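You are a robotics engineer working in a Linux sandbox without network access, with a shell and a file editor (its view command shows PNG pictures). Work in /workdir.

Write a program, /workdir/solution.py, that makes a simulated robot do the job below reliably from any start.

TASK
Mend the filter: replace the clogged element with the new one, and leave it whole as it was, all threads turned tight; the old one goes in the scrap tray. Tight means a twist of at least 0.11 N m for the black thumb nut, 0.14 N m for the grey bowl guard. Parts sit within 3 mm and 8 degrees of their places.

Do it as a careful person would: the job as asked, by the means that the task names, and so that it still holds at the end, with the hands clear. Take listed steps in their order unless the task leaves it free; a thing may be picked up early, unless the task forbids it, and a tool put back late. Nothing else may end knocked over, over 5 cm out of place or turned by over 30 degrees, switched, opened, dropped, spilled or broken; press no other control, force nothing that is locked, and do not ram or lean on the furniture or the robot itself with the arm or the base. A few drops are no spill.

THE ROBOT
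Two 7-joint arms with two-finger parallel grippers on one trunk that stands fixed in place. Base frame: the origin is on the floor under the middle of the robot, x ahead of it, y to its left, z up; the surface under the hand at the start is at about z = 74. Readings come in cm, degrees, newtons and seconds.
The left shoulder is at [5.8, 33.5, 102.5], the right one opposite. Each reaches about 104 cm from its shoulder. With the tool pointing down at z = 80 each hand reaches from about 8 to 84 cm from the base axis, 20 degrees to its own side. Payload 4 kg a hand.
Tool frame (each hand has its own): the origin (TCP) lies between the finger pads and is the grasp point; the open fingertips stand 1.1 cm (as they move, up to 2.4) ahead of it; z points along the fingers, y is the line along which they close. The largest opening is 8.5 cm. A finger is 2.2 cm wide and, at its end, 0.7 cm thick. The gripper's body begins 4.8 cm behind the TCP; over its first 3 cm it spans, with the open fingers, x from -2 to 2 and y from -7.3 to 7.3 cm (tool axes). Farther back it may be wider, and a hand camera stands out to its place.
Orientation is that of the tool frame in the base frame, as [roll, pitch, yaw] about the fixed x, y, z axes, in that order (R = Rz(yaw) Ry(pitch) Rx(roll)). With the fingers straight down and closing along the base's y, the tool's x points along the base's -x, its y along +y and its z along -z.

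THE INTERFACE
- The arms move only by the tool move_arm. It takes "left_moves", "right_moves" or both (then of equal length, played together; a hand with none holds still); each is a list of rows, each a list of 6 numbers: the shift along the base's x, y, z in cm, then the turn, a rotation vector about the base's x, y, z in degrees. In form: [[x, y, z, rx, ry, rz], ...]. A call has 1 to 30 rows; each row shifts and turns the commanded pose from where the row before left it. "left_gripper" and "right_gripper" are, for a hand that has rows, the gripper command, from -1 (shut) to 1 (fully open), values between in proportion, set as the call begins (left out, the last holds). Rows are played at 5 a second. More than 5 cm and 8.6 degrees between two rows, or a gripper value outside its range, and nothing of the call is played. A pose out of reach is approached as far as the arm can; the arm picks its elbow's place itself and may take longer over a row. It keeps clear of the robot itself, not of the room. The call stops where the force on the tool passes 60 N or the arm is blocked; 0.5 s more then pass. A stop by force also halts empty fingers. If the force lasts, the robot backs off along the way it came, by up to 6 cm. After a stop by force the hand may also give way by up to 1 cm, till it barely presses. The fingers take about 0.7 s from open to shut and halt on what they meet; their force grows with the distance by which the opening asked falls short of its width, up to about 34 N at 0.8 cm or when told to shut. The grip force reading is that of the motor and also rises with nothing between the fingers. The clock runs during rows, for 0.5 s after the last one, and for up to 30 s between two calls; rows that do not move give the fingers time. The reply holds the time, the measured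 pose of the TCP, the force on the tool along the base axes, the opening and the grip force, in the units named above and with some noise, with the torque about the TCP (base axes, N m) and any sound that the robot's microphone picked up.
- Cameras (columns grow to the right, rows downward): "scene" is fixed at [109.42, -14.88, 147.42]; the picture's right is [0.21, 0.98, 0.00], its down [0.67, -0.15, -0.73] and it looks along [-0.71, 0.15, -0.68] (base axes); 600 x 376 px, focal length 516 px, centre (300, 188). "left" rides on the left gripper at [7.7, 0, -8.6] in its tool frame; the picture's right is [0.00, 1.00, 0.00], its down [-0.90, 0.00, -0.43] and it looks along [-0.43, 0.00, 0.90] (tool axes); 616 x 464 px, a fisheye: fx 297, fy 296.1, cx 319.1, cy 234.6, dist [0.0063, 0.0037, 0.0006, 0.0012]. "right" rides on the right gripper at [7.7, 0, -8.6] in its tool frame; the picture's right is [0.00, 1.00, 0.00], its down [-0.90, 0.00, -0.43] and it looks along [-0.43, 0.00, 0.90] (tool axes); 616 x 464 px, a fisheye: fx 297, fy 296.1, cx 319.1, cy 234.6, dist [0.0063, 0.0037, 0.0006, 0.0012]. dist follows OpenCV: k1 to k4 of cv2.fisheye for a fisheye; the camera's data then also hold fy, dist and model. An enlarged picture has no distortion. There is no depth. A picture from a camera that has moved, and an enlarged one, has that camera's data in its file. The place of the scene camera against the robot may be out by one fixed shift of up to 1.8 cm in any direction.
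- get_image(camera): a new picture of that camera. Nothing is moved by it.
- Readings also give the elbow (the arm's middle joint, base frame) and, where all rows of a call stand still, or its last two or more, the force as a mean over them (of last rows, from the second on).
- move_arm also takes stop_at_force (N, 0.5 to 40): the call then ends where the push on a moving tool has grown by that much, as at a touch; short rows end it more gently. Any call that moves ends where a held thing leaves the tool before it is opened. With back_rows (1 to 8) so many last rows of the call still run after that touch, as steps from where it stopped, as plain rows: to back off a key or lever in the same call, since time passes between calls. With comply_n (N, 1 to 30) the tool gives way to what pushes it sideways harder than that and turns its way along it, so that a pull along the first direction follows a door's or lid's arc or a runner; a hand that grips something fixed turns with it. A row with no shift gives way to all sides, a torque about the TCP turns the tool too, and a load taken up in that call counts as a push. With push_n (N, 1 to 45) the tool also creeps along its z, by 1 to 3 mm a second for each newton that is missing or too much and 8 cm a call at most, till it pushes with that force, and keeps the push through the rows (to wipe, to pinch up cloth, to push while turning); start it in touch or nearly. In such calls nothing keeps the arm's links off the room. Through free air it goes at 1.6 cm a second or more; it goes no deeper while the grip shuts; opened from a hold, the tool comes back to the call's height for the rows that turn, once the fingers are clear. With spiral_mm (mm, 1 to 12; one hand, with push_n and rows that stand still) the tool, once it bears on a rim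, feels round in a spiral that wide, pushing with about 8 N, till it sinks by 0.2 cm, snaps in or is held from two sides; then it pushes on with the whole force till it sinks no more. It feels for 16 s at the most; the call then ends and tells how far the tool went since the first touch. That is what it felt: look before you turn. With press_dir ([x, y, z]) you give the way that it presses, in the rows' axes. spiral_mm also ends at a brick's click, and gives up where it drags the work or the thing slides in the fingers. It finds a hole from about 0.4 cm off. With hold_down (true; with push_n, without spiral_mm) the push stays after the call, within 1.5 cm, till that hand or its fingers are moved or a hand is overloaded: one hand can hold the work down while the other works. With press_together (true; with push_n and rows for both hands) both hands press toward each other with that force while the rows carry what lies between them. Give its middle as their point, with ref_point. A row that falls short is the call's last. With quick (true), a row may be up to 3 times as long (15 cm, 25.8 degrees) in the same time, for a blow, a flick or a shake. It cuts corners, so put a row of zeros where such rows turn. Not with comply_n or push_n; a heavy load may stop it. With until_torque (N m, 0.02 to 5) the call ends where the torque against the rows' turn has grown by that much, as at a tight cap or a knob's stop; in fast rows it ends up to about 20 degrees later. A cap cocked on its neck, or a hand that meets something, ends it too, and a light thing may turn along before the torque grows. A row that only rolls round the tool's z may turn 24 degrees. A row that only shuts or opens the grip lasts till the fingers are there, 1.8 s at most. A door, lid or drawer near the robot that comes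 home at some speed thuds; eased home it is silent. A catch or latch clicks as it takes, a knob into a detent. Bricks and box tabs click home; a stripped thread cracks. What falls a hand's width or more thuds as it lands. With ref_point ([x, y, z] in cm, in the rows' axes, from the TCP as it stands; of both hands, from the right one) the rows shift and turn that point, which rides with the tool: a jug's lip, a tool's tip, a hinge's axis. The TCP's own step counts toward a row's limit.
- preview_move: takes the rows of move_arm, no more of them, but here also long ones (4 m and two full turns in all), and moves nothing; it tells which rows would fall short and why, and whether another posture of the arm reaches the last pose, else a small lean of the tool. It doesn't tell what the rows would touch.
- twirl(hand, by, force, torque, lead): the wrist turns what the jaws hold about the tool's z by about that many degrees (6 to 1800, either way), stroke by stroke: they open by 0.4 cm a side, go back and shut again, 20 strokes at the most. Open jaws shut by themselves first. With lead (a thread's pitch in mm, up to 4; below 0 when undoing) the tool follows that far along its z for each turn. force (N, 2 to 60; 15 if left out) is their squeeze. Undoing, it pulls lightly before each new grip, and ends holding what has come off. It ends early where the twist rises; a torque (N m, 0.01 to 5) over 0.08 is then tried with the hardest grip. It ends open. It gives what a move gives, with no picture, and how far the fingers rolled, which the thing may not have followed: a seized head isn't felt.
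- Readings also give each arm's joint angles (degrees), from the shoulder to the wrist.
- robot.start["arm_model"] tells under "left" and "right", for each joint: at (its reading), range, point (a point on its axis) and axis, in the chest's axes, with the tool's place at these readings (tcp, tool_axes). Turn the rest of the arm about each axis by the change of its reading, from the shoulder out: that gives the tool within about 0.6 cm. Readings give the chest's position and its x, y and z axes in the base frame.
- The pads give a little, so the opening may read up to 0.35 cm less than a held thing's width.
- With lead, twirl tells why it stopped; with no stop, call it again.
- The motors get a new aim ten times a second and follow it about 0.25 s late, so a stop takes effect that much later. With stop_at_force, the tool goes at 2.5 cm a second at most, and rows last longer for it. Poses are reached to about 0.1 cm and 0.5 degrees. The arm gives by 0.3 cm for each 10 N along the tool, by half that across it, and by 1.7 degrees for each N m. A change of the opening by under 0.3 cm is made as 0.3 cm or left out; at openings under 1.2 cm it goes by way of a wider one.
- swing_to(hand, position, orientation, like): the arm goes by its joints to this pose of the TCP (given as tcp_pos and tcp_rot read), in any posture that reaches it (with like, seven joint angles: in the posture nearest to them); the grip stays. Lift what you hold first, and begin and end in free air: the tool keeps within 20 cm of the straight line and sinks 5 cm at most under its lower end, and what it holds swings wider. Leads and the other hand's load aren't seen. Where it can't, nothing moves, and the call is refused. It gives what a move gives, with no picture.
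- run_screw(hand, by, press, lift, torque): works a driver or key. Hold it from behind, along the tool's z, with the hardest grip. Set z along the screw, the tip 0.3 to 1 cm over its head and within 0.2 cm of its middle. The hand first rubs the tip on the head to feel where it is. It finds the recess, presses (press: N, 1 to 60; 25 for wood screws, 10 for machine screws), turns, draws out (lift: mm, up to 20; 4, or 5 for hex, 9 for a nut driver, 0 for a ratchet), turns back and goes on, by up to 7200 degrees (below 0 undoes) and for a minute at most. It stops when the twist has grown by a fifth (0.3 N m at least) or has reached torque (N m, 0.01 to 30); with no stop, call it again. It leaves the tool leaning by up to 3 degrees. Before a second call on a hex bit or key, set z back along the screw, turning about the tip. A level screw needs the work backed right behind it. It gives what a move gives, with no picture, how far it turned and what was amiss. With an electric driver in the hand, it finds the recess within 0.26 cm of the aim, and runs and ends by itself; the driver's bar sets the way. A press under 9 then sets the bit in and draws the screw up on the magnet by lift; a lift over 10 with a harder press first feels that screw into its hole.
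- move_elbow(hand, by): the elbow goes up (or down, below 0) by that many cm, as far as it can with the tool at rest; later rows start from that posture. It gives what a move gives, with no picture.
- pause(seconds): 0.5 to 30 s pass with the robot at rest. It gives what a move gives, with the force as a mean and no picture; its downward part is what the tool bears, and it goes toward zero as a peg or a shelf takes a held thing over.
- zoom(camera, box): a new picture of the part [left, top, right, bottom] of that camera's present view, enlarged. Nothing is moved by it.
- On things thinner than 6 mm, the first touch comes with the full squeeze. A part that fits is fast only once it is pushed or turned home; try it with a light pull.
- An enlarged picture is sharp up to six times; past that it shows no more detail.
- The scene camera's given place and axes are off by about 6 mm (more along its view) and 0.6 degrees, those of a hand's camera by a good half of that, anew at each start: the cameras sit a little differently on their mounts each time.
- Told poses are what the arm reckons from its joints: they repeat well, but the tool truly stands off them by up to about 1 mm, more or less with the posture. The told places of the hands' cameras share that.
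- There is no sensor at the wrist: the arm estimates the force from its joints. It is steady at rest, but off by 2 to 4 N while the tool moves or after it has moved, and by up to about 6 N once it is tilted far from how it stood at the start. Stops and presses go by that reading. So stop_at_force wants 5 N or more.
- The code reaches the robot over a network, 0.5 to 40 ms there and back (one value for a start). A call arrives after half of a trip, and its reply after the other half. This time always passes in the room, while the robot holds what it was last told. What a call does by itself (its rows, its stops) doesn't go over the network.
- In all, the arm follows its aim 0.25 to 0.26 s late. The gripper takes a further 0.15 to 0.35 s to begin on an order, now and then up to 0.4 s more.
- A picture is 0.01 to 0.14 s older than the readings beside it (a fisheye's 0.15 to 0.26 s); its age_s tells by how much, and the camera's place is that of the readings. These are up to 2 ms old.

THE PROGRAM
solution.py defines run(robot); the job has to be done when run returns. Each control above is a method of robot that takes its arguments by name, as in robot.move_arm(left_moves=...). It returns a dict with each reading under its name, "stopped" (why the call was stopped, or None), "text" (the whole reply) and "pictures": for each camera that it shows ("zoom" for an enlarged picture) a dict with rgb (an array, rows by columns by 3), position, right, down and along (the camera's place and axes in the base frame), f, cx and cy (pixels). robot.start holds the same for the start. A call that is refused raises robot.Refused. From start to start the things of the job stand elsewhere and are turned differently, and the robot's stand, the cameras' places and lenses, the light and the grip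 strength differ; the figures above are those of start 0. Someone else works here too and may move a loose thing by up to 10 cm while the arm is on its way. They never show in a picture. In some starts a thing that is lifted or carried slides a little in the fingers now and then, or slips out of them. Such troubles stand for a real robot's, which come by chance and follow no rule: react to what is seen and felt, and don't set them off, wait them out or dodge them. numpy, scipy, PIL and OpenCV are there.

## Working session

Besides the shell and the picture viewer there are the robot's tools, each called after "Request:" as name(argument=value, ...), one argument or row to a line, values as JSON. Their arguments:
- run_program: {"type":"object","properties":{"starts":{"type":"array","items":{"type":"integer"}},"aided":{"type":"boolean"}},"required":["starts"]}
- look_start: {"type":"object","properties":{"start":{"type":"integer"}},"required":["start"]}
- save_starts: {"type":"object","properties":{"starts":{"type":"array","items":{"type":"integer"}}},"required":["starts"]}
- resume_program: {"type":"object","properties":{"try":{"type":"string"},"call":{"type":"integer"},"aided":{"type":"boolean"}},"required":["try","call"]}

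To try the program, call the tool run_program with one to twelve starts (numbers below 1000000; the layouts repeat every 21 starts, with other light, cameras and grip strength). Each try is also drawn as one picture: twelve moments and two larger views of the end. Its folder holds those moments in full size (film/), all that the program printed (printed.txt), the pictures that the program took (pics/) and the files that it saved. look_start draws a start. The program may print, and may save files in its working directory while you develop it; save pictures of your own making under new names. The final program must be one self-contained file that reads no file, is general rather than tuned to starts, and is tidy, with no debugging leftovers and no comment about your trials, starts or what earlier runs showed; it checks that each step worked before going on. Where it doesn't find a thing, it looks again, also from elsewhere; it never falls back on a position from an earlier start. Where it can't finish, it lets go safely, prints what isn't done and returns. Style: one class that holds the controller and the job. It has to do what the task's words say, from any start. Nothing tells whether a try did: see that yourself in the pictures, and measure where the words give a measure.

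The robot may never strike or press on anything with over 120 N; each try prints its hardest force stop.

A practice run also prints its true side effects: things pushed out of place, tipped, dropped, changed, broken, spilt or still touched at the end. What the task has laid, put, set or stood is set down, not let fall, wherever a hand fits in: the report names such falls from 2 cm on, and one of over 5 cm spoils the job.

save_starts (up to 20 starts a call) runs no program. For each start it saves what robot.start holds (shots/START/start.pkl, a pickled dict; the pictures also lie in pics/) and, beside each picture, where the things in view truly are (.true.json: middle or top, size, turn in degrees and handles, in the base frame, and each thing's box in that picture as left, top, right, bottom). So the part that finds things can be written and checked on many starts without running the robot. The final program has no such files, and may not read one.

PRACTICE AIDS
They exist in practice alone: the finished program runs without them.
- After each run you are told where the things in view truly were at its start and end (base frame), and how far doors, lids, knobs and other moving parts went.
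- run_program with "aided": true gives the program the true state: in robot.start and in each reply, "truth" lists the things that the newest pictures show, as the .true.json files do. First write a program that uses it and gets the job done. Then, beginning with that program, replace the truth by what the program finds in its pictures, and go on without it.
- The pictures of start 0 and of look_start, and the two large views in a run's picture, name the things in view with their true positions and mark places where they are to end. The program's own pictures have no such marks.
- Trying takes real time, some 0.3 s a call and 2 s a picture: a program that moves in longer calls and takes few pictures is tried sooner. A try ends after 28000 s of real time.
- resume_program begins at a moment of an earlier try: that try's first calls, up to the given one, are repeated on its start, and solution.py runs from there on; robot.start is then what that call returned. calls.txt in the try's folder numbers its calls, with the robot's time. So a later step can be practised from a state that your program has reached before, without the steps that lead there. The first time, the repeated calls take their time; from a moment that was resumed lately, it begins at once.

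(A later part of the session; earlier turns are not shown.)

```bash
cd /workdir; ls; ls runs | tail -20; wc -l dev/main.py; sed -n 1,420p dev/main.py
```

```text
dev
pics
runs
shots
solution.py
start0
018_start1
018_start10
018_start11
018_start13
018_start17
018_start19
018_start2
018_start3
018_start5
018_start6
018_start8
018_start9
019_start1
019_start17
019_start19
019_start2
019_start3
019_start6
019_start7
019_start8
801 dev/main.py
"""Replaces the clogged element of an air filter, using the right arm and its hand camera.

Lengths are in cm and angles in degrees, in the base frame. A part's place is the middle
of its foot. The hand's posture is a yaw and a tilt about the closing line, which thus
stays level. Parts are found by the circular edges of their tops.
"""
from collections import namedtuple

import cv2
import numpy as np
from scipy import ndimage
from scipy.optimize import least_squares
from scipy.spatial.transform import Rotation

UP = np.array([0.0, 0.0, 1.0])
STILL = [0.0] * 6

# width: between the fingers; grip: height of the TCP over the foot; seat: height of the foot
# over the bench when fitted; over: height of what it is fitted over; rings: (radius, height)
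# of its edges, holes with a radius below 0; face: radii of the top between which it has the
# colour given by red (level) and blue (share of red); thread: (pitch, turns, torque to aim at).
Part = namedtuple('Part', 'name width radius height grip seat over rings face red blue thread')
GUARD = Part('bowl guard', 4.76, 2.8, 7.8, 6.8, 4.76, 13.4, ((2.38, 7.8), (-1.14, 7.8)),
             (1.4, 2.1), (35, 225), (0.5, 1.25), (0.2, 2, 0.24))
COVER = Part('filter cover', 3.96, 2.0, 8.8, 6.6, 4.6, 11.1, ((1.955, 7.6), (0.43, 8.8)),
             (0.9, 1.7), (70, 256), (0.2, 0.95), None)
NUT = Part('thumb nut', 2.24, 1.15, 1.2, 2.55, 9.9, 10.8, ((1.11, 1.21),),
           (0.45, 0.9), (0, 85), (0.3, 1.4), (0.1, 6, 0.18))
BAFFLE = Part('baffle', 3.05, 1.55, 0.9, 2.5, 9.0, 10.8, ((1.55, 0.84),),
              (0.6, 1.3), (10, 170), (1.1, 5.0), None)
NEW = Part('new element', 2.46, 1.25, 3.2, 3.4, 5.8, 10.8, ((1.218, 3.2), (-0.852, 3.2)),
           (0.9, 1.18), (110, 256), (0.52, 1.2), None)
OLD = NEW._replace(name='clogged element', red=(30, 200), blue=(0.2, 0.7))

NOMINAL_BENCH = 74.0
TRAY_SIDES, TRAY_FLOOR, TRAY_HEIGHT = (9.7, 11.7), 0.4, 2.8
FINGER_REACH = 2.4      # from the TCP to the tips of nearly shut fingers
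WRIST_LENGTH = 31.0     # from the wrist's middle to the TCP
ARM_REACH = 72.3        # from the shoulder to the wrist's middle
YAW_RANGE = 135         # either way from the arm's heading
STROKE = 245            # one turn of the wrist on a thread
TRAVEL_HEIGHT = 17.0    # of the empty hand over the bench
LOOK_HEIGHT = 4.5       # of the TCP over a part for a close look
SEATED = 0.3
ATTEMPTS = 6
MAP_CELLS, MAP_STEP = 76, 0.5
SURVEY_POINTS = ((46, -11), (48, -1), (44, 12), (46, -26), (34, -6))


def tool_axes(yaw, tilt):
    """The tool frame with its x toward yaw and the fingers tilted that way from straight down."""
    return Rotation.from_euler('ZXY', [yaw, 180, tilt], degrees=True).as_matrix()


def at(point, height):
    return np.array([point[0], point[1], height], float)


def apart(a, b):
    """The level distance between points, or arrays of points."""
    return np.linalg.norm(np.asarray(a)[..., :2] - np.asarray(b)[..., :2], axis=-1)


def project(pic, points):
    """Pixel coordinates of points in a pinhole or fisheye picture."""
    rays = points - pic['position']
    x, y, z = rays @ pic['right'], rays @ pic['down'], rays @ pic['along']
    if pic.get('model') == 'fisheye':
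        side = np.hypot(x, y) + 1e-9
        angle = np.arctan2(side, z)
        gain = angle * np.polyval([*pic['dist'][::-1], 1], angle ** 2) / side
    else:
        gain = 1 / z
    return pic['cx'] + pic['f'] * gain * x, pic['cy'] + pic.get('fy', pic['f']) * gain * y


def sample(pic, points):
    """The colours that a picture shows at a 2-D array of points."""
    columns, rows = (np.float32(c - 0.5) for c in project(pic, points))
    return cv2.remap(np.float32(pic['rgb']), columns, rows, cv2.INTER_LINEAR)


def grid(centre, cells, step):
    """A level square of points, reaching so many cells from its centre."""
    x, y = np.mgrid[-cells:cells + 1, -cells:cells + 1] * step
    return centre + np.stack([x, y, np.zeros_like(x)], -1)


def edge_field(plan):
    """Edges as cosine and sine of twice their normal's angle, of length 1 where they are clear."""
    gx, gy = np.gradient(cv2.GaussianBlur(np.log(plan + 20), (0, 0), 0.8), axis=(0, 1))
    energy = (gx * gx + gy * gy).sum(-1) + 0.04 ** 2
    return np.dstack([(gx * gx - gy * gy).sum(-1) / energy, (2 * gx * gy).sum(-1) / energy])


def ring_scores(pic, part, centre, cells, step, scale=1.0):
    """How well (up to 1) the part, standing at each point of a grid, fits in edges and colour."""
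    margin = int(part.radius * scale / step) + 3
    x, y = np.mgrid[-margin:margin + 1, -margin:margin + 1]
    distance, twice = np.hypot(x, y) * step / scale, 2 * np.arctan2(y, x)
    plans = [sample(pic, grid(centre + h * UP, cells + margin, step)) for _, h in part.rings]
    scores = 0
    for (radius, _), plan in zip(part.rings, plans):
        band = np.exp(-((distance - abs(radius)) / step) ** 2)
        template = np.dstack([band * np.cos(twice), band * np.sin(twice)]) / band.sum()
        scores += cv2.matchTemplate(np.float32(edge_field(plan)), np.float32(template), cv2.TM_CCORR)
    face = np.float32((distance >= part.face[0]) & (distance <= part.face[1]))
    colour = cv2.filter2D(plans[0], -1, face / face.sum())[margin:-margin, margin:-margin]
    red, blue = colour[..., 0], colour[..., 2] / (colour[..., 0] + 1)
    right_colour = ((part.red[0] <= red) & (red <= part.red[1])
                    & (part.blue[0] <= blue) & (blue <= part.blue[1]))
    return scores / len(part.rings) * right_colour


def best_of(scores, points):
    index = np.unravel_index(scores.argmax(), scores.shape)
    return scores[index], points[index]


def fit_rings(pic, part, foot, scale):
    """Refines a part's place and apparent scale; also gives the share of its outline that fits."""
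    away = foot - pic['position']
    angles = np.arctan2(away[1], away[0]) + np.linspace(-1.85, 1.85, 75)
    outward = np.stack([np.cos(angles), np.sin(angles), 0 * angles], -1)
    across = np.linspace(-0.3, 0.3, 61)
    change = np.array([0, 0, scale - 1.0])
    for window in (0.22, 0.1, 0.05):
        terms, shifts, weights = [], [], []
        for radius, height in part.rings:
            term = np.c_[outward[:, :2], np.full(len(angles), radius)]
            radii = radius + (term @ change)[:, None] + across
            profile = np.log(sample(pic, foot + height * UP + outward[:, None] * radii[..., None]) + 20)
            slope = np.linalg.norm(np.gradient(cv2.GaussianBlur(profile, (9, 1), 1.5), axis=1), axis=-1)
            edge = np.arange(len(angles)), (slope * np.exp(-0.5 * (across / window) ** 2)).argmax(1)
            terms.append(term)
            shifts.append(radii[edge] - radius)
            weights.append(slope[edge] / (slope[edge] + 0.01))
        terms, shifts, weights = map(np.concatenate, (terms, shifts, weights))
        for tolerance in window / np.array([1, 2, 3, 3]):
            weighted = terms.T * weights / (1 + ((shifts - terms @ change) / tolerance) ** 2) ** 2
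            change = np.linalg.solve(weighted @ terms + 1e-3 * np.eye(3), weighted @ shifts)
    support = np.mean(weights * (abs(shifts - terms @ change) < 0.03))
    return foot + at(change, 0), 1 + change[2], support


def locate(pic, part, near, reach=1.8):
    """The place of a part that stands near a point, its distance taken from its size; or None."""
    step = 0.08
    cells = int(reach / step)
    points = grid(near, cells, step)
    matches = [(*best_of(ring_scores(pic, part, near, cells, step, scale), points), scale)
               for scale in (0.92, 0.96, 1.0, 1.04, 1.08)]
    score, foot, scale = max(matches, key=lambda match: match[0])
    if score < 0.55:
        return None
    foot, scale, support = fit_rings(pic, part, foot, scale)
    if support < 0.4:
        return None
    top = part.rings[0][1] * UP
    return pic['position'] + (foot + top - pic['position']) / scale - top


def warm_colours(plan):
    """How strongly each pixel is orange like the bench, and whether it is red like the tray."""
    red, green, blue = plan.transpose(2, 0, 1)
    warmth = red - blue
    reddish = green - blue < 0.29 * warmth
    return warmth * ~reddish, reddish & (warmth > 0.4 * red) & (red > 60)


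def hand_spheres(opening):
    """The hand, its camera and the wrist as rows of x, y, z and radius in the tool frame."""
    side = opening / 2
    fingers = [[0, sign * y, z, radius] for sign in (-1, 1) for y, z, radius in (
        (side + 0.2, 1.4, 1.0), (side + 0.7, -0.5, 1.3), (side + 1.4, -3, 1.6), (3.4 + side / 2, -6, 2))]
    return np.array(fingers + [[0, 0, -8.5, 4], [7.7, 0, -9.8, 2.6], [0, 0, -13, 4.5],
                               [0, 0, -20, 6.5], [0, 0, -30, 6]])


class FilterMender:
    """The arm's controller and the job. A step that goes wrong raises RuntimeError."""

    def __init__(self, robot):
        self.robot = robot
        self.state = robot.start
        self.shoulder = (np.array(self.state['chest position'])
                         + np.array(self.state['arm_model']['right']['point'][1]) @ self.state['chest axes'])
        self.adopt_pose()
        camera = self.state['pictures']['right']
        self.lens = dict(camera, position=(camera['position'] - self.tcp) @ self.axes,
                         **{k: camera[k] @ self.axes for k in ('right', 'down', 'along')})
        self.lens_turn = np.zeros(3)
        self.bench = NOMINAL_BENCH
        self.axis = None            # the point of the bench under the filter's middle
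        self.tray = None            # the point of the bench under the tray's middle
        self.tray_rim = None
        self.cells = self.room = self.ground = self.fixtures = None
        self.places = {}            # where each loose part was last known to be
        self.fitted = [OLD, BAFFLE, NUT, COVER, GUARD]
        self.mistakes = []          # (part, place) of sightings that a close look disproved
        self.held = None
        self.hold = np.zeros(3)     # the held part's foot in the tool frame

    # ---- Arm ----

    @property
    def tcp(self):
        return np.array(self.state['right_tcp_pos'], float)

    @property
    def axes(self):
        return Rotation.from_euler('xyz', self.state['right_tcp_rot'], degrees=True).as_matrix()

    @property
    def foot(self):
        return self.tcp + self.axes @ self.hold

    def heading(self, point):
        return np.degrees(np.arctan2(point[1] - self.shoulder[1], point[0] - self.shoulder[0]))

    def reaches(self, point, yaw, tilt):
        wrist = point - WRIST_LENGTH * tool_axes(yaw, tilt)[:, 2]
        return np.linalg.norm(wrist - self.shoulder) < ARM_REACH

    def adopt_pose(self):
        """Takes the measured pose as the commanded one, as the robot does after a stop."""
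        self.aim, self.aim_axes = self.tcp, self.axes
        closing = self.axes[:, 1]
        yaw = np.degrees(np.arctan2(closing[0], -closing[1]))
        rough = self.heading(self.tcp) + self.state['right_joint angles'][6]
        self.yaw = rough + (yaw - rough + 180) % 360 - 180
        self.tilt = np.degrees(np.arcsin(self.axes[2, 0]))

    def play(self, rows, **options):
        """Plays rows on the right arm; True if they ended early at a touch that was asked for."""
        stopped = None
        while rows and not stopped:
            batch, rows = np.array(rows[:30], float), rows[30:]
            self.state = self.robot.move_arm(right_moves=batch.tolist(), **options)
            stopped = self.state['stopped']
            for row in batch:
                self.aim = self.aim + row[:3]
                self.aim_axes = Rotation.from_rotvec(row[3:], degrees=True).as_matrix() @ self.aim_axes
        if stopped or 'push_n' in options:
            self.adopt_pose()
        if self.held and (self.state['right_grip_width'] < self.held.width - 0.5
                          or 'left the tool' in (stopped or '')):
            self.places[self.held], self.held = at(self.foot, self.bench), None
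            raise RuntimeError('it slipped out of the fingers')
        if stopped and 'stop_at_force' not in options and 'push_n' not in options:
            raise RuntimeError(stopped)
        return bool(stopped)

    def move(self, point, yaw=None, tilt=None, step=3.0, rest=0, **options):
        """Takes the TCP along a straight line, the hand turning evenly on the way."""
        start = np.array([self.yaw, self.tilt])
        end = np.array([self.yaw if yaw is None else yaw, self.tilt if tilt is None else tilt])
        shift = point - self.aim
        count = int(max(np.linalg.norm(shift) / step, abs(end - start).sum() / 7.5)) + 1
        rows, before = [], self.aim_axes
        for posture in np.linspace(start, end, count + 1)[1:]:
            after = tool_axes(*posture)
            rows.append([*shift / count, *Rotation.from_matrix(after @ before.T).as_rotvec(degrees=True)])
            before = after
        self.yaw, self.tilt = end
        return self.play(rows + [STILL] * rest, **options)

    def settle(self, point, yaw=None, tilt=None):
        """Works off the small difference between the measured pose and the one wanted."""
        self.yaw = self.yaw if yaw is None else yaw
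        self.tilt = self.tilt if tilt is None else tilt
        wanted = tool_axes(self.yaw, self.tilt)
        for _ in range(3):
            shift = point - self.tcp
            turn = Rotation.from_matrix(wanted @ self.axes.T).as_rotvec(degrees=True)
            if np.linalg.norm(shift) < 0.05 and np.linalg.norm(turn[:2]) < 0.3:
                break
            if np.linalg.norm(shift) > 1.5:
                raise RuntimeError('the hand does not get to its place')
            self.play([[*shift, *turn]])
            self.aim, self.aim_axes = point, wanted

    def roll(self, angle, rise=0.0):
        """Turns the upright hand about its own axis, anticlockwise from above."""
        count = int(abs(angle) / 23.5) + 1
        self.yaw += angle
        self.play([[0, 0, rise / count, 0, 0, angle / count]] * count)

    def open_to(self, opening):
        self.play([STILL], right_gripper=float(np.clip(opening / 4.25 - 1, -1, 1)))

    def close_on(self, part):
        self.open_to(0)
        if abs(self.state['right_grip_width'] - part.width) > 0.3:
            raise RuntimeError('it is not between the fingers')

    def hand_for(self, foot, yaw, tilt):
        """Where the TCP has to be for the held part to stand at foot."""
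        return foot - tool_axes(yaw, tilt) @ self.hold

    def rise(self):
        """Goes straight up until hand and load clear everything on the bench."""
        if self.held:
            lift = self.bench + self.held.over + 1.3 - self.foot[2]
        else:
            lift = self.bench + TRAVEL_HEIGHT - self.tcp[2]
        if lift > 0.2:
            self.move(self.aim + lift * UP, step=1.5 if self.held else 3.0)

    def travel(self, point, yaw, tilt=0.0):
        """Goes to a point by way of a safe height, and comes to rest there."""
        if apart(point, self.aim) > 1 or abs(yaw - self.yaw) + abs(tilt - self.tilt) > 10:
            self.rise()
        if point[2] < self.aim[2] - 0.2:
            self.move(at(point, self.aim[2]), yaw, tilt)
        self.move(point, yaw, tilt, rest=2)

    def approach(self, point, yaw, tilt):
        """Lowers the open hand round a part."""
        if self.move(point, yaw, tilt, step=0.8, stop_at_force=9):
            raise RuntimeError('the fingers met something')
        self.settle(point)

    def sink(self, foot, yaw, tilt):
        """Lowers the held part toward foot until it is borne; gives the height left over."""
        self.move(self.hand_for(foot - 0.9 * UP, yaw, tilt), yaw, tilt, step=0.5, stop_at_force=6)
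        return self.foot[2] - foot[2]

    def release(self):
        part, self.held = self.held, None
        self.places[part] = self.foot
        self.open_to(part.width + 1.6)

    # ---- Looking ----

    def picture(self, around=None, radius=0.0):
        """The hand camera's view, whole or enlarged round a point, with its calibrated pose."""
        if around is None:
            pic = self.robot.get_image(camera='right')['pictures']['right']
        else:
            point = (around - self.tcp) @ self.axes
            half = max(40, self.lens['f'] * radius / np.linalg.norm(point - self.lens['position']))
            size = np.array(self.lens['rgb'].shape[1::-1])
            middle = np.clip(project(self.lens, point), half, size - half)
            box = [int(v) for v in (*middle - half, *middle + half)]
            pic = self.robot.zoom(camera='right', box=box)['pictures']['zoom']
        turn = Rotation.from_rotvec(self.axes @ self.lens_turn).as_matrix()
        return dict(pic, position=self.tcp + self.axes @ self.lens['position'],
                    **{k: turn @ pic[k] for k in ('right', 'down', 'along')})

    def measure(self, part, near):
        """The place of a part from an enlarged picture taken where the hand is; or None."""
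        return locate(self.picture(near + part.rings[0][1] * UP, part.radius + 1.6), part, near)

    def sight_line(self, part, foot):
        """The line of sight to a part's top, per cm of height: along it, a measure is least sure."""
        ray = foot + part.rings[0][1] * UP - self.tcp - self.axes @ self.lens['position']
        return ray / ray[2]

    def onto_level(self, part, foot, height):
        """Moves a measured place to the height at which the part stands, if it is close to that."""
        if abs(foot[2] - height) > SEATED:
            return foot
        return foot + self.sight_line(part, foot) * (height - foot[2])

    def seat(self, part):
        return self.axis + part.seat * UP

    def find_on_filter(self, part):
        """The place of a part on the filter, seated or caught higher up; or None."""
        point = self.seat(part) + (part.height + LOOK_HEIGHT) * UP
        self.open_to(part.width + 2)
        self.travel(point, np.clip(self.yaw, *self.heading(point) + np.array([-1, 1]) * YAW_RANGE))
        for gap in np.arange(0.3, part.over - part.seat, 2.0):
            foot = self.measure(part, self.seat(part) + gap * UP)
            if foot is None or apart(foot, self.axis) > 0.7 or foot[2] < self.seat(part)[2] - 0.5:
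                continue
            if not part.thread:
                return self.onto_level(part, foot, self.seat(part)[2])
            line = self.sight_line(part, foot)
            return foot + line * ((self.axis - foot)[:2] @ line[:2]) / (line[:2] @ line[:2])
        return None

    def find_filter(self):
        """Finds the guard's top where two views agree on it; gives the views."""
        centre, cells, step = np.array([55, -5, self.bench + GUARD.seat]), 280, 0.12
        views, scores = [], []
        for point in SURVEY_POINTS:
            self.move(at(point, self.bench + 34), 175, -10, rest=2)
            views.append(self.picture())
            scores.append(ndimage.maximum_filter(ring_scores(views[-1], GUARD, centre, cells, step), 9))
            if len(views) > 1:
                agreed = ndimage.uniform_filter(np.sort(scores, axis=0)[-2], 5)
                score, foot = best_of(agreed, grid(centre, cells, step))
                if score > 0.5:
                    self.axis = at(foot, self.bench)
                    return views
        raise RuntimeError('the filter was not found')

    def calibrate(self):
        """Fixes the filter's axis, the bench's height and the camera's mount; gives the views.

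        The camera circles the guard's top, so that the errors of its mount turn with the hand.
        """
        views, sightings = [], []
        heading, top = self.heading(self.axis), GUARD.height * UP
        self.move(at(self.axis, self.bench + 21), heading + YAW_RANGE, 0)
        for turn, height in ((135, 20), (45, 16.5), (-45, 20), (-135, 16.5)):
            self.move(at(self.axis, self.bench + height), heading + turn, rest=2)
            views.append(self.picture())
            foot = self.measure(GUARD, self.seat(GUARD))
            if foot is not None:
                sightings.append((self.tcp, self.axes, (foot + top - self.tcp) @ self.axes))
        if len(sightings) < 3:
            raise RuntimeError('the guard could not be measured')

        def misfit(guess, height):
            shift, turn, xy = np.split(guess, [3, 6])
            terms = [shift / 0.4, turn / 0.007]
            for tcp, axes, seen in sightings:
```

```bash
cd /workdir; sed -n 420,900p dev/main.py; cat dev/log.py; cat dev/x1.py
```

```text
            for tcp, axes, seen in sightings:
                mount = self.lens['position']
                ray = axes @ Rotation.from_rotvec(turn).apply(seen - mount)
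                miss = tcp + axes @ (mount + shift) + ray - at(xy, height)
                along = miss @ ray / (ray @ ray) * ray
                terms.append((miss - along) / 0.02 + along / 0.08)
            return np.concatenate(terms)

        def solve():
            height = self.seat(GUARD)[2] + GUARD.height
            return least_squares(misfit, np.r_[np.zeros(6), self.axis[:2]], args=(height,)).x

        self.feel_bench_height(solve()[6:])
        shift, self.lens_turn, xy = np.split(solve(), [3, 6])
        self.lens['position'] = self.lens['position'] + shift
        self.axis = at(xy, self.bench)
        return views

    def feel_bench_height(self, xy):
        """Touches the guard's top with both fingertips, either side of the cover's nipple."""
        tips = GUARD.seat + GUARD.height + FINGER_REACH - 0.07
        self.open_to(3.0)
        self.move(at(xy, self.aim[2]))
        if not self.move(at(xy, self.bench + tips - 2), step=0.3, stop_at_force=6):
            raise RuntimeError('the guard was not felt')
        self.bench = self.tcp[2] - tips
        self.rise()

    def find_tray(self, views, near):
        """Notes the middle and the rim of the red tray; False if no view shows it whole."""
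        points = grid(at(near, self.bench + TRAY_HEIGHT), MAP_CELLS, MAP_STEP)
        found = []
        for view in views:
            labels, count = ndimage.label(ndimage.binary_opening(warm_colours(sample(view, points))[1]))
            if count:
                patch = points[labels == np.bincount(labels.ravel())[1:].argmax() + 1]
                box = cv2.minAreaRect(np.float32(patch[:, :2]))
                found.append((abs(np.sort(box[1]) - TRAY_SIDES).sum(), box))
        misfit, box = min(found, default=(np.inf, None))
        if misfit > 4:
            return False
        corners = cv2.boxPoints(box)
        self.tray = at(box[0], self.bench)
        self.tray_rim = np.linspace(corners, np.roll(corners, 1, axis=0), 12).reshape(-1, 2)
        return True

    def map_bench(self, views):
        """Marks as free what looks like bare bench in any view, and guesses the height of the rest."""
        self.cells = grid(self.axis, MAP_CELLS, MAP_STEP)
        radius = apart(self.cells, self.axis)
        oranges = [warm_colours(sample(view, self.cells))[0] for view in views]
        orange = np.max([o / (np.percentile(o[radius < 20], 80) + 1) for o in oranges], axis=0)
        free = ndimage.binary_opening(ndimage.median_filter(orange, 3) > 0.72, iterations=2)
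        free |= apart(self.cells, self.places[NEW]) < 2
        self.room = ndimage.distance_transform_edt(free & (ndimage.median_filter(orange, 5) > 0.8)) * MAP_STEP
        free |= (apart(self.cells, self.tray) < 8) & (radius > 5)
        inside = ndimage.distance_transform_edt(~free) * MAP_STEP
        heights = np.select([radius < 5, radius < 9], [4.8, 2.0], np.minimum(2.2 * inside, 27))
        columns = np.dstack([self.cells[..., :2], np.full_like(heights, 0.4), heights])
        self.fixtures = columns[::2, ::2][~free[::2, ::2]]
        self.ground = (inside < 2) | (radius < 9)

    def spot(self, part, views, near):
        """The likeliest place of a part that stands on the bench within sight; or None."""
        centre, cells, step = at(near, self.bench), 250, 0.12
        points = grid(centre, cells, step)
        scores = np.max([ring_scores(view, part, centre, cells, step) for view in views], axis=0)
        if self.ground is not None:
            index = (points[..., :2] - self.axis[:2]) / MAP_STEP + MAP_CELLS
            scores *= ndimage.map_coordinates(self.ground, index.transpose(2, 0, 1), order=0)
        for mistaken, place in self.mistakes:
            if mistaken is part:
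                scores[apart(points, place) < 1] = 0
        score, foot = best_of(scores, points)
        return foot if score > (0.55 if part in (GUARD, COVER) else 0.72) else None

    def look_around(self, near):
        """Yields views of the bench, first from over a point, then from elsewhere."""
        stations = [(near, None), (near, -100), (near, 100)]
        if self.room is not None:
            open_bench = self.cells[self.room > 3]
            for angle in np.radians([180, 270, 0, 90, 225, 315]):
                wish = self.axis[:2] + 17 * np.array([np.cos(angle), np.sin(angle)])
                stations.append((open_bench[apart(open_bench, wish).argmin()], 0))
        for point, turn in stations:
            point = at(point, self.bench + 19)
            while not self.reaches(point, 0, 0):
                point += at(self.shoulder - point, 0) * 0.02
            heading = self.heading(point)
            yaw = np.clip(self.yaw, heading - YAW_RANGE, heading + YAW_RANGE) if turn is None else heading + turn
            self.travel(point, yaw)
            yield self.picture()

    def survey(self):
        """Finds the filter, the new element and the tray, and maps the bench between them."""
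        shift = (np.array([24, 33, self.bench + 42]) - self.state['left_tcp_pos']) / 12
        self.state = self.robot.move_arm(left_moves=[[*shift.tolist(), 0, 0, 5]] * 12)
        views = self.find_filter() + self.calibrate()
        more_views = self.look_around(self.axis)
        while True:
            self.places[NEW] = self.spot(NEW, views, self.axis)
            if self.places[NEW] is not None and self.find_tray(views, self.axis):
                return self.map_bench(views)
            views.append(next(more_views, None))
            if views[-1] is None:
                raise RuntimeError('the new element or the tray was not found')

    # ---- Planning ----

    def obstacles(self, but):
        """What is on the bench, but for one part, as columns: rows of x, y, radius and height."""
        columns = [[*self.axis[:2], 2.6, 6.0], [*self.axis[:2], 0.4, 10.8]]
        columns += [[*self.axis[:2], p.radius, p.seat + p.height] for p in self.fitted if p is not but]
        columns += [[*place[:2], p.radius, p.height] for p, place in self.places.items() if p is not but]
        columns += [[*point, 0.3, TRAY_HEIGHT] for point in self.tray_rim]
        return np.vstack([self.fixtures, columns])

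    def grip_point(self, part, foot, yaw, tilt):
        """The TCP for a grip with the ends of the fingers, which keep above the part's foot."""
        height = part.grip - 2 + 0.9 * abs(np.sin(np.radians(tilt)))
        return foot + height * UP - 2 * tool_axes(yaw, tilt)[:, 2]

    def best_posture(self, part, foot):
        """The clearance, yaw and tilt of the hand that suit a part standing at foot best."""
        columns = self.obstacles(but=part)
        columns = columns[apart(columns, foot) < 26]
        spheres = hand_spheres(part.width + 1.6)
        best = (-np.inf, -np.inf, None, None)
        for tilt in range(0, 36, 7):
            for yaw in self.heading(foot) + np.arange(-YAW_RANGE, YAW_RANGE + 1, 15):
                point = self.grip_point(part, foot, yaw, tilt)
                if not self.reaches(point + (part.over + 1.3) * UP, yaw, tilt):
                    continue
                centres = point + spheres[:, :3] @ tool_axes(yaw, tilt).T
                beside = np.maximum(apart(centres[:, None], columns) - columns[:, 2], 0)
                above = np.maximum(centres[:, None, 2] - self.bench - columns[:, 3], 0)
                clearance = (np.hypot(beside, above) - spheres[:, 3:]).min()
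                merit = min(clearance, 2) - 0.06 * tilt - 0.001 * abs(yaw - self.yaw)
                best = max(best, (merit, clearance, yaw, tilt))
        if best[2] is None:
            raise RuntimeError('it is out of reach')
        return best[1:]

    def parking_place(self, part):
        """A free place near the filter that leaves the hand room there and at everything else."""
        tall = part.height > 5
        cost = apart(self.cells, self.axis) + 8 * np.maximum(part.radius + 3.5 - self.room, 0)
        neighbours = [(self.axis, 13 if tall else 11), (self.tray, 14 if tall else 11)]
        neighbours += [(place, 11.5 if tall or p.height > 5 else 8)
                       for p, place in self.places.items() if p is not part]
        for place, distance in neighbours:
            cost += 6 * np.maximum(distance - apart(self.cells, place), 0)
        cost[(self.room < part.radius + 1) | (apart(self.cells, self.shoulder) > 67)] = np.inf
        for _ in range(12):
            merit, place = best_of(-cost, self.cells)
            if np.isfinite(merit) and self.best_posture(part, place)[0] > 1:
                return place
            cost[apart(self.cells, place) < 2] = np.inf
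        raise RuntimeError('there is no free place on the bench')

    # ---- Handling ----

    def take_hold(self, part, foot):
        """Notes a part as held; the fingers have centred it along their closing line."""
        self.held, self.hold = part, (foot - self.tcp) @ self.axes * [1, 0, 1]
        self.places.pop(part, None)
        if part in self.fitted:
            self.fitted.remove(part)

    def pick(self, part):
        """Finds a part on the bench and grips it."""
        self.open_to(part.width + 1.6)
        near = self.places[part]
        foot = next((f for f in (self.spot(part, [view], near) for view in self.look_around(near))
                     if f is not None), None)
        if foot is None:
            raise RuntimeError('it was not found standing on the bench')
        self.places[part] = foot
        clearance, yaw, tilt = self.best_posture(part, foot)
        if clearance < -0.7:
            raise RuntimeError('there is no room for the hand')
        self.travel(foot + (part.height + LOOK_HEIGHT) * UP, yaw, tilt)
        seen = self.measure(part, foot)
        if seen is None:
            self.mistakes.append((part, foot))
            raise RuntimeError('it is no longer where it was seen')
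        self.places[part] = seen = self.onto_level(part, seen, self.bench)
        self.move(at(self.grip_point(part, seen, yaw, tilt), self.aim[2]))
        self.approach(self.grip_point(part, seen, yaw, tilt), yaw, tilt)
        self.close_on(part)
        self.take_hold(part, seen)

    def set_down(self, place, yaw, tilt):
        """Stands the held part at a place, by touch, and looks that it stands there."""
        part = self.held
        self.travel(self.hand_for(place + 2.5 * UP, yaw, tilt), yaw, tilt)
        gap = self.sink(place, yaw, tilt)
        if gap > 1.2:
            gap = self.sink(place, yaw, tilt)
        if not -0.55 < gap < 1.2:
            self.room[apart(self.cells, place) < 4] = 0
            raise RuntimeError('it did not come to stand on a level surface')
        self.release()
        self.move(at(self.aim, place[2] + part.height + LOOK_HEIGHT), rest=2)
        if self.measure(part, place) is None:
            raise RuntimeError('it is not standing where it was set down')

    def park(self):
        place = self.parking_place(self.held)
        yaw = self.best_posture(self.held, place)[1] if abs(self.tilt) < 2 else self.yaw
        self.set_down(place, yaw, self.tilt if abs(self.tilt) >= 2 else 0)

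    def unscrew(self, part, foot):
        """Turns a part anticlockwise, stroke by stroke, until a light pull lifts it."""
        pitch, turns, _ = part.thread
        point = at(self.axis, foot[2] + part.grip)
        to_go = turns * 360 if foot[2] < self.seat(part)[2] + SEATED else 0
        highest = self.seat(part)[2] + part.grip + pitch * turns + 0.05
        yaw = self.heading(point) - STROKE / 2
        self.roll(yaw - self.yaw)
        self.approach(point, yaw, 0)
        for _ in range(int(turns * 360 / STROKE) + 5):
            self.close_on(part)
            rise = np.clip(highest - point[2], 0, pitch * STROKE / 360)
            self.roll(STROKE, rise)
            point, to_go = point + rise * UP, to_go - STROKE
            if to_go < 0:
                before = self.tcp[2]
                self.play([[0, 0, 0.12, 0, 0, 0]] * 3 + [STILL] * 2)
                if self.tcp[2] - before > 0.22 and self.state['right_force'][2] > -3.5:
                    return
                self.play([[0, 0, -0.12, 0, 0, 0]] * 3)
            self.open_to(part.width + 1.2)
            self.roll(-STROKE)
            self.settle(point)
        raise RuntimeError('it does not come off its thread')

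    def lift_off(self, part, foot):
        """Takes a part that is at foot off the filter."""
        gap = foot[2] - self.seat(part)[2]
        if part.thread and gap < part.thread[0] * part.thread[1] + SEATED:
            self.unscrew(part, foot)
            foot = self.tcp - part.grip * UP
        else:
            self.approach(foot + part.grip * UP, self.yaw, 0)
            self.close_on(part)
        self.take_hold(part, foot)
        self.rise()

    def insert(self):
        """Lowers the held part onto the filter, feeling for the way in where it catches."""
        part, tilt = self.held, self.tilt if abs(self.tilt) >= 2 else 0
        yaw = self.yaw if tilt else self.heading(self.axis) + 90
        rest = self.seat(part) + (part.thread[0] * part.thread[1] if part.thread else 0) * UP
        above = self.hand_for(at(rest, self.bench + part.over + 1.3), yaw, tilt)
        self.travel(above, yaw, tilt)
        self.settle(above)
        gap = self.sink(rest, yaw, tilt)
        for width in (2, 3, 4):
            if gap < 0.15:
                break
            self.play([STILL] * 2, push_n=8, spiral_mm=width, press_dir=[0, 0, -1])
            gap = self.foot[2] - rest[2]
        if gap > 0.8:
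            raise RuntimeError('it does not go in')
        self.release()

    def tighten(self, part, foot):
        """Runs a part down its thread and turns it until the wrist feels the torque."""
        pitch, turns, torque = part.thread
        lowest = self.seat(part)[2] + part.grip
        angle = 360 * np.clip((foot[2] - self.seat(part)[2]) / pitch + 1, 0.5, turns) - 50
        strokes = int(angle / STROKE) + 1
        stroke = angle / strokes
        point = at(self.axis, lowest + pitch * (angle + 50) / 360)
        yaw = self.heading(point) + STROKE / 2
        self.roll(yaw - self.yaw)
        self.approach(point, yaw, 0)
        for _ in range(strokes):
            self.close_on(part)
            self.roll(-stroke, -pitch * stroke / 360 - 0.08)
            point = point - pitch * stroke / 360 * UP
            self.open_to(part.width + 1.2)
            self.roll(stroke)
            self.settle(point)
        self.roll(-STROKE / 3)
        self.settle(point)
        for _ in range(4):
            self.state = self.robot.twirl(hand='right', by=360, force=30, torque=torque, lead=10 * pitch)
            self.adopt_pose()
            if 'rose to the torque' in (self.state['stopped'] or ''):
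                return
            self.settle(at(self.axis, lowest), tilt=0)
        raise RuntimeError('it does not get tight')

    # ---- The job ----

    def is_at_filter(self, part):
        return part in self.fitted or apart(self.places[part], self.axis) < 3

    def get(self, part):
        """Takes a part in hand, from the filter or from the bench."""
        foot = self.find_on_filter(part) if self.is_at_filter(part) else None
        if foot is not None:
            return self.lift_off(part, foot)
        self.places.setdefault(part, self.axis)
        self.pick(part)

    def take_off(self, part):
        self.get(part)
        self.park()

    def look_for_tray(self):
        if not any(self.find_tray([view], self.tray) for view in self.look_around(self.tray)):
            raise RuntimeError('the tray was not found')

    def scrap(self, part):
        self.get(part)
        self.look_for_tray()
        place = self.tray + TRAY_FLOOR * UP
        self.set_down(place, *self.best_posture(part, place)[1:])
        self.look_for_tray()
        if apart(self.places[part], self.tray) > 3.5:
            raise RuntimeError('it is not in the tray')

    def put_on(self, part):
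        """Fits a part, tightens it if it has a thread, and looks that it is seated."""
        slack = SEATED + (part.thread[0] * part.thread[1] if part.thread else 0)
        foot = self.find_on_filter(part) if self.is_at_filter(part) else None
        if foot is None or foot[2] > self.seat(part)[2] + slack:
            if foot is None:
                self.pick(part)
            else:
                self.lift_off(part, foot)
            self.insert()
            foot = self.find_on_filter(part)
        if part.thread and foot is not None and foot[2] < self.seat(part)[2] + slack:
            self.tighten(part, foot)
            foot = self.find_on_filter(part)
        if foot is None or abs(foot[2] - self.seat(part)[2]) > SEATED:
            raise RuntimeError('it is not seated')
        self.places.pop(part)
        self.fitted.append(part)

    def get_clear(self):
        """Sets down whatever is held and takes the open hand up and away."""
        for _ in range(3):
            try:
                if self.held:
                    self.park()
                if self.state['right_grip_width'] < 7.5:
                    self.open_to(self.state['right_grip_width'] + 2)
                return self.rise()
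            except (RuntimeError, self.robot.Refused) as trouble:
                print(f'While getting clear: {trouble}.')

    def persist(self, step, part):
        for _ in range(ATTEMPTS):
            try:
                return step(part)
            except (RuntimeError, self.robot.Refused) as trouble:
                print(f'The {part.name}: {trouble}.')
                self.get_clear()
        raise RuntimeError(f'gave up on the {part.name}')

    def run(self):
        steps = [('take off', self.take_off, part) for part in (GUARD, COVER, NUT, BAFFLE)]
        steps += [('scrap', self.scrap, OLD)]
        steps += [('fit', self.put_on, part) for part in (NEW, BAFFLE, NUT, COVER, GUARD)]
        try:
            self.survey()
            while steps:
                self.persist(*steps[0][1:])
                steps.pop(0)
            print('Done: the new element is in, the threads are tight, the old element is in the tray.')
        except (RuntimeError, self.robot.Refused) as trouble:
            print(f'Stopped: {trouble}. Not done:', ', '.join(f'{s[0]} the {s[2].name}' for s in steps))
        self.get_clear()


def run(robot):
    FilterMender(robot).run()


# ---------------- development only ----------------
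import json, time
np.set_printoptions(precision=2, suppress=True, linewidth=200)
class Dev(FilterMender):
    LOG = []
    def say(self, *a):
        self.lines.append(' '.join(['%6.1f' % self.state['clock'], *map(str, a)]))
        open('dev.txt', 'w').write('\n'.join(self.lines) + '\n')
    def __init__(self, robot):
        self.lines = []; self.pics = []
        super().__init__(robot)
    def picture(self, *a):
        pic = super().picture(*a)
        self.pics.append({k: (v.tolist() if hasattr(v, 'tolist') else v) for k, v in pic.items() if k != 'rgb'} | dict(clock=self.state['clock'], tcp=self.tcp.tolist(), rot=self.state['right_tcp_rot']))
        json.dump(self.pics, open('pics.json', 'w'))
        return pic
    def play(self, rows, **k):
        try:
            return super().play(rows, **k)
        finally:
            s = self.state
            if s['stopped'] or 'push_n' in k:
                self.say('   stop', self.tcp, s['right_force'], s['right_grip_width'], (s['stopped'] or '')[:150], {a: b for a, b in s.items() if not a.startswith(('left', 'right', 'chest', 'text', 'truth', 'pictures', 'clock', 'stopped')) and 'times;' not in a} or '')
def _wrap(name):
    f = getattr(FilterMender, name)
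    def g(self, *a, **k):
        sh = lambda x: x.name if isinstance(x, Part) else '..' if isinstance(x, list) else np.array(x) if isinstance(x, tuple) else round(x, 2) if isinstance(x, float) else x
        t = time.process_time()
        try:
            r = f(self, *a, **k)
        except Exception as e:
            self.say(name, *map(sh, a), 'RAISED', repr(e)); raise
        extra = ''
        if name == 'calibrate': extra = (self.axis, self.lens['position'], np.degrees(self.lens_turn))
        if name == 'find_on_filter' and r is not None: extra = ('gap', r - self.seat(a[0]))
        if name == 'take_hold': extra = (self.hold, self.state['right_grip_width'], self.state['right_finger_force'])
        if name == 'find_tray': extra = self.tray
        if name == 'tighten': extra = (self.tcp, self.state.get('fingers rolled'), self.state.get('strokes'))
        self.say(name, *map(sh, a), '->', sh(r), extra, '' if time.process_time() - t < 3 else 'cpu %.0f' % (time.process_time() - t))
        return r
    setattr(Dev, name, g)
for _n in 'find_filter calibrate measure find_on_filter spot find_tray parking_place best_posture take_hold sink unscrew tighten release spot_lying measure_lying stand_up'.split():
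    if hasattr(FilterMender, _n): _wrap(_n)
def run(robot):
    Dev(robot).run()
class X(Dev):
    def insert(self):
        rng = np.random.default_rng(int(self.state['clock'] * 10)); a = rng.uniform(0, 6.28)
        e = {GUARD: .17, COVER: .25, NUT: .17, BAFFLE: .17, NEW: .3}[self.held] * np.array([np.cos(a), np.sin(a), 0])
        self.hold = self.hold + e; self.say('ERROR ADDED', self.held.name, e)
        super().insert()
def run(robot):
    (X if robot.start['right_tcp_pos'][1] < -18 else Dev)(robot).run()
```

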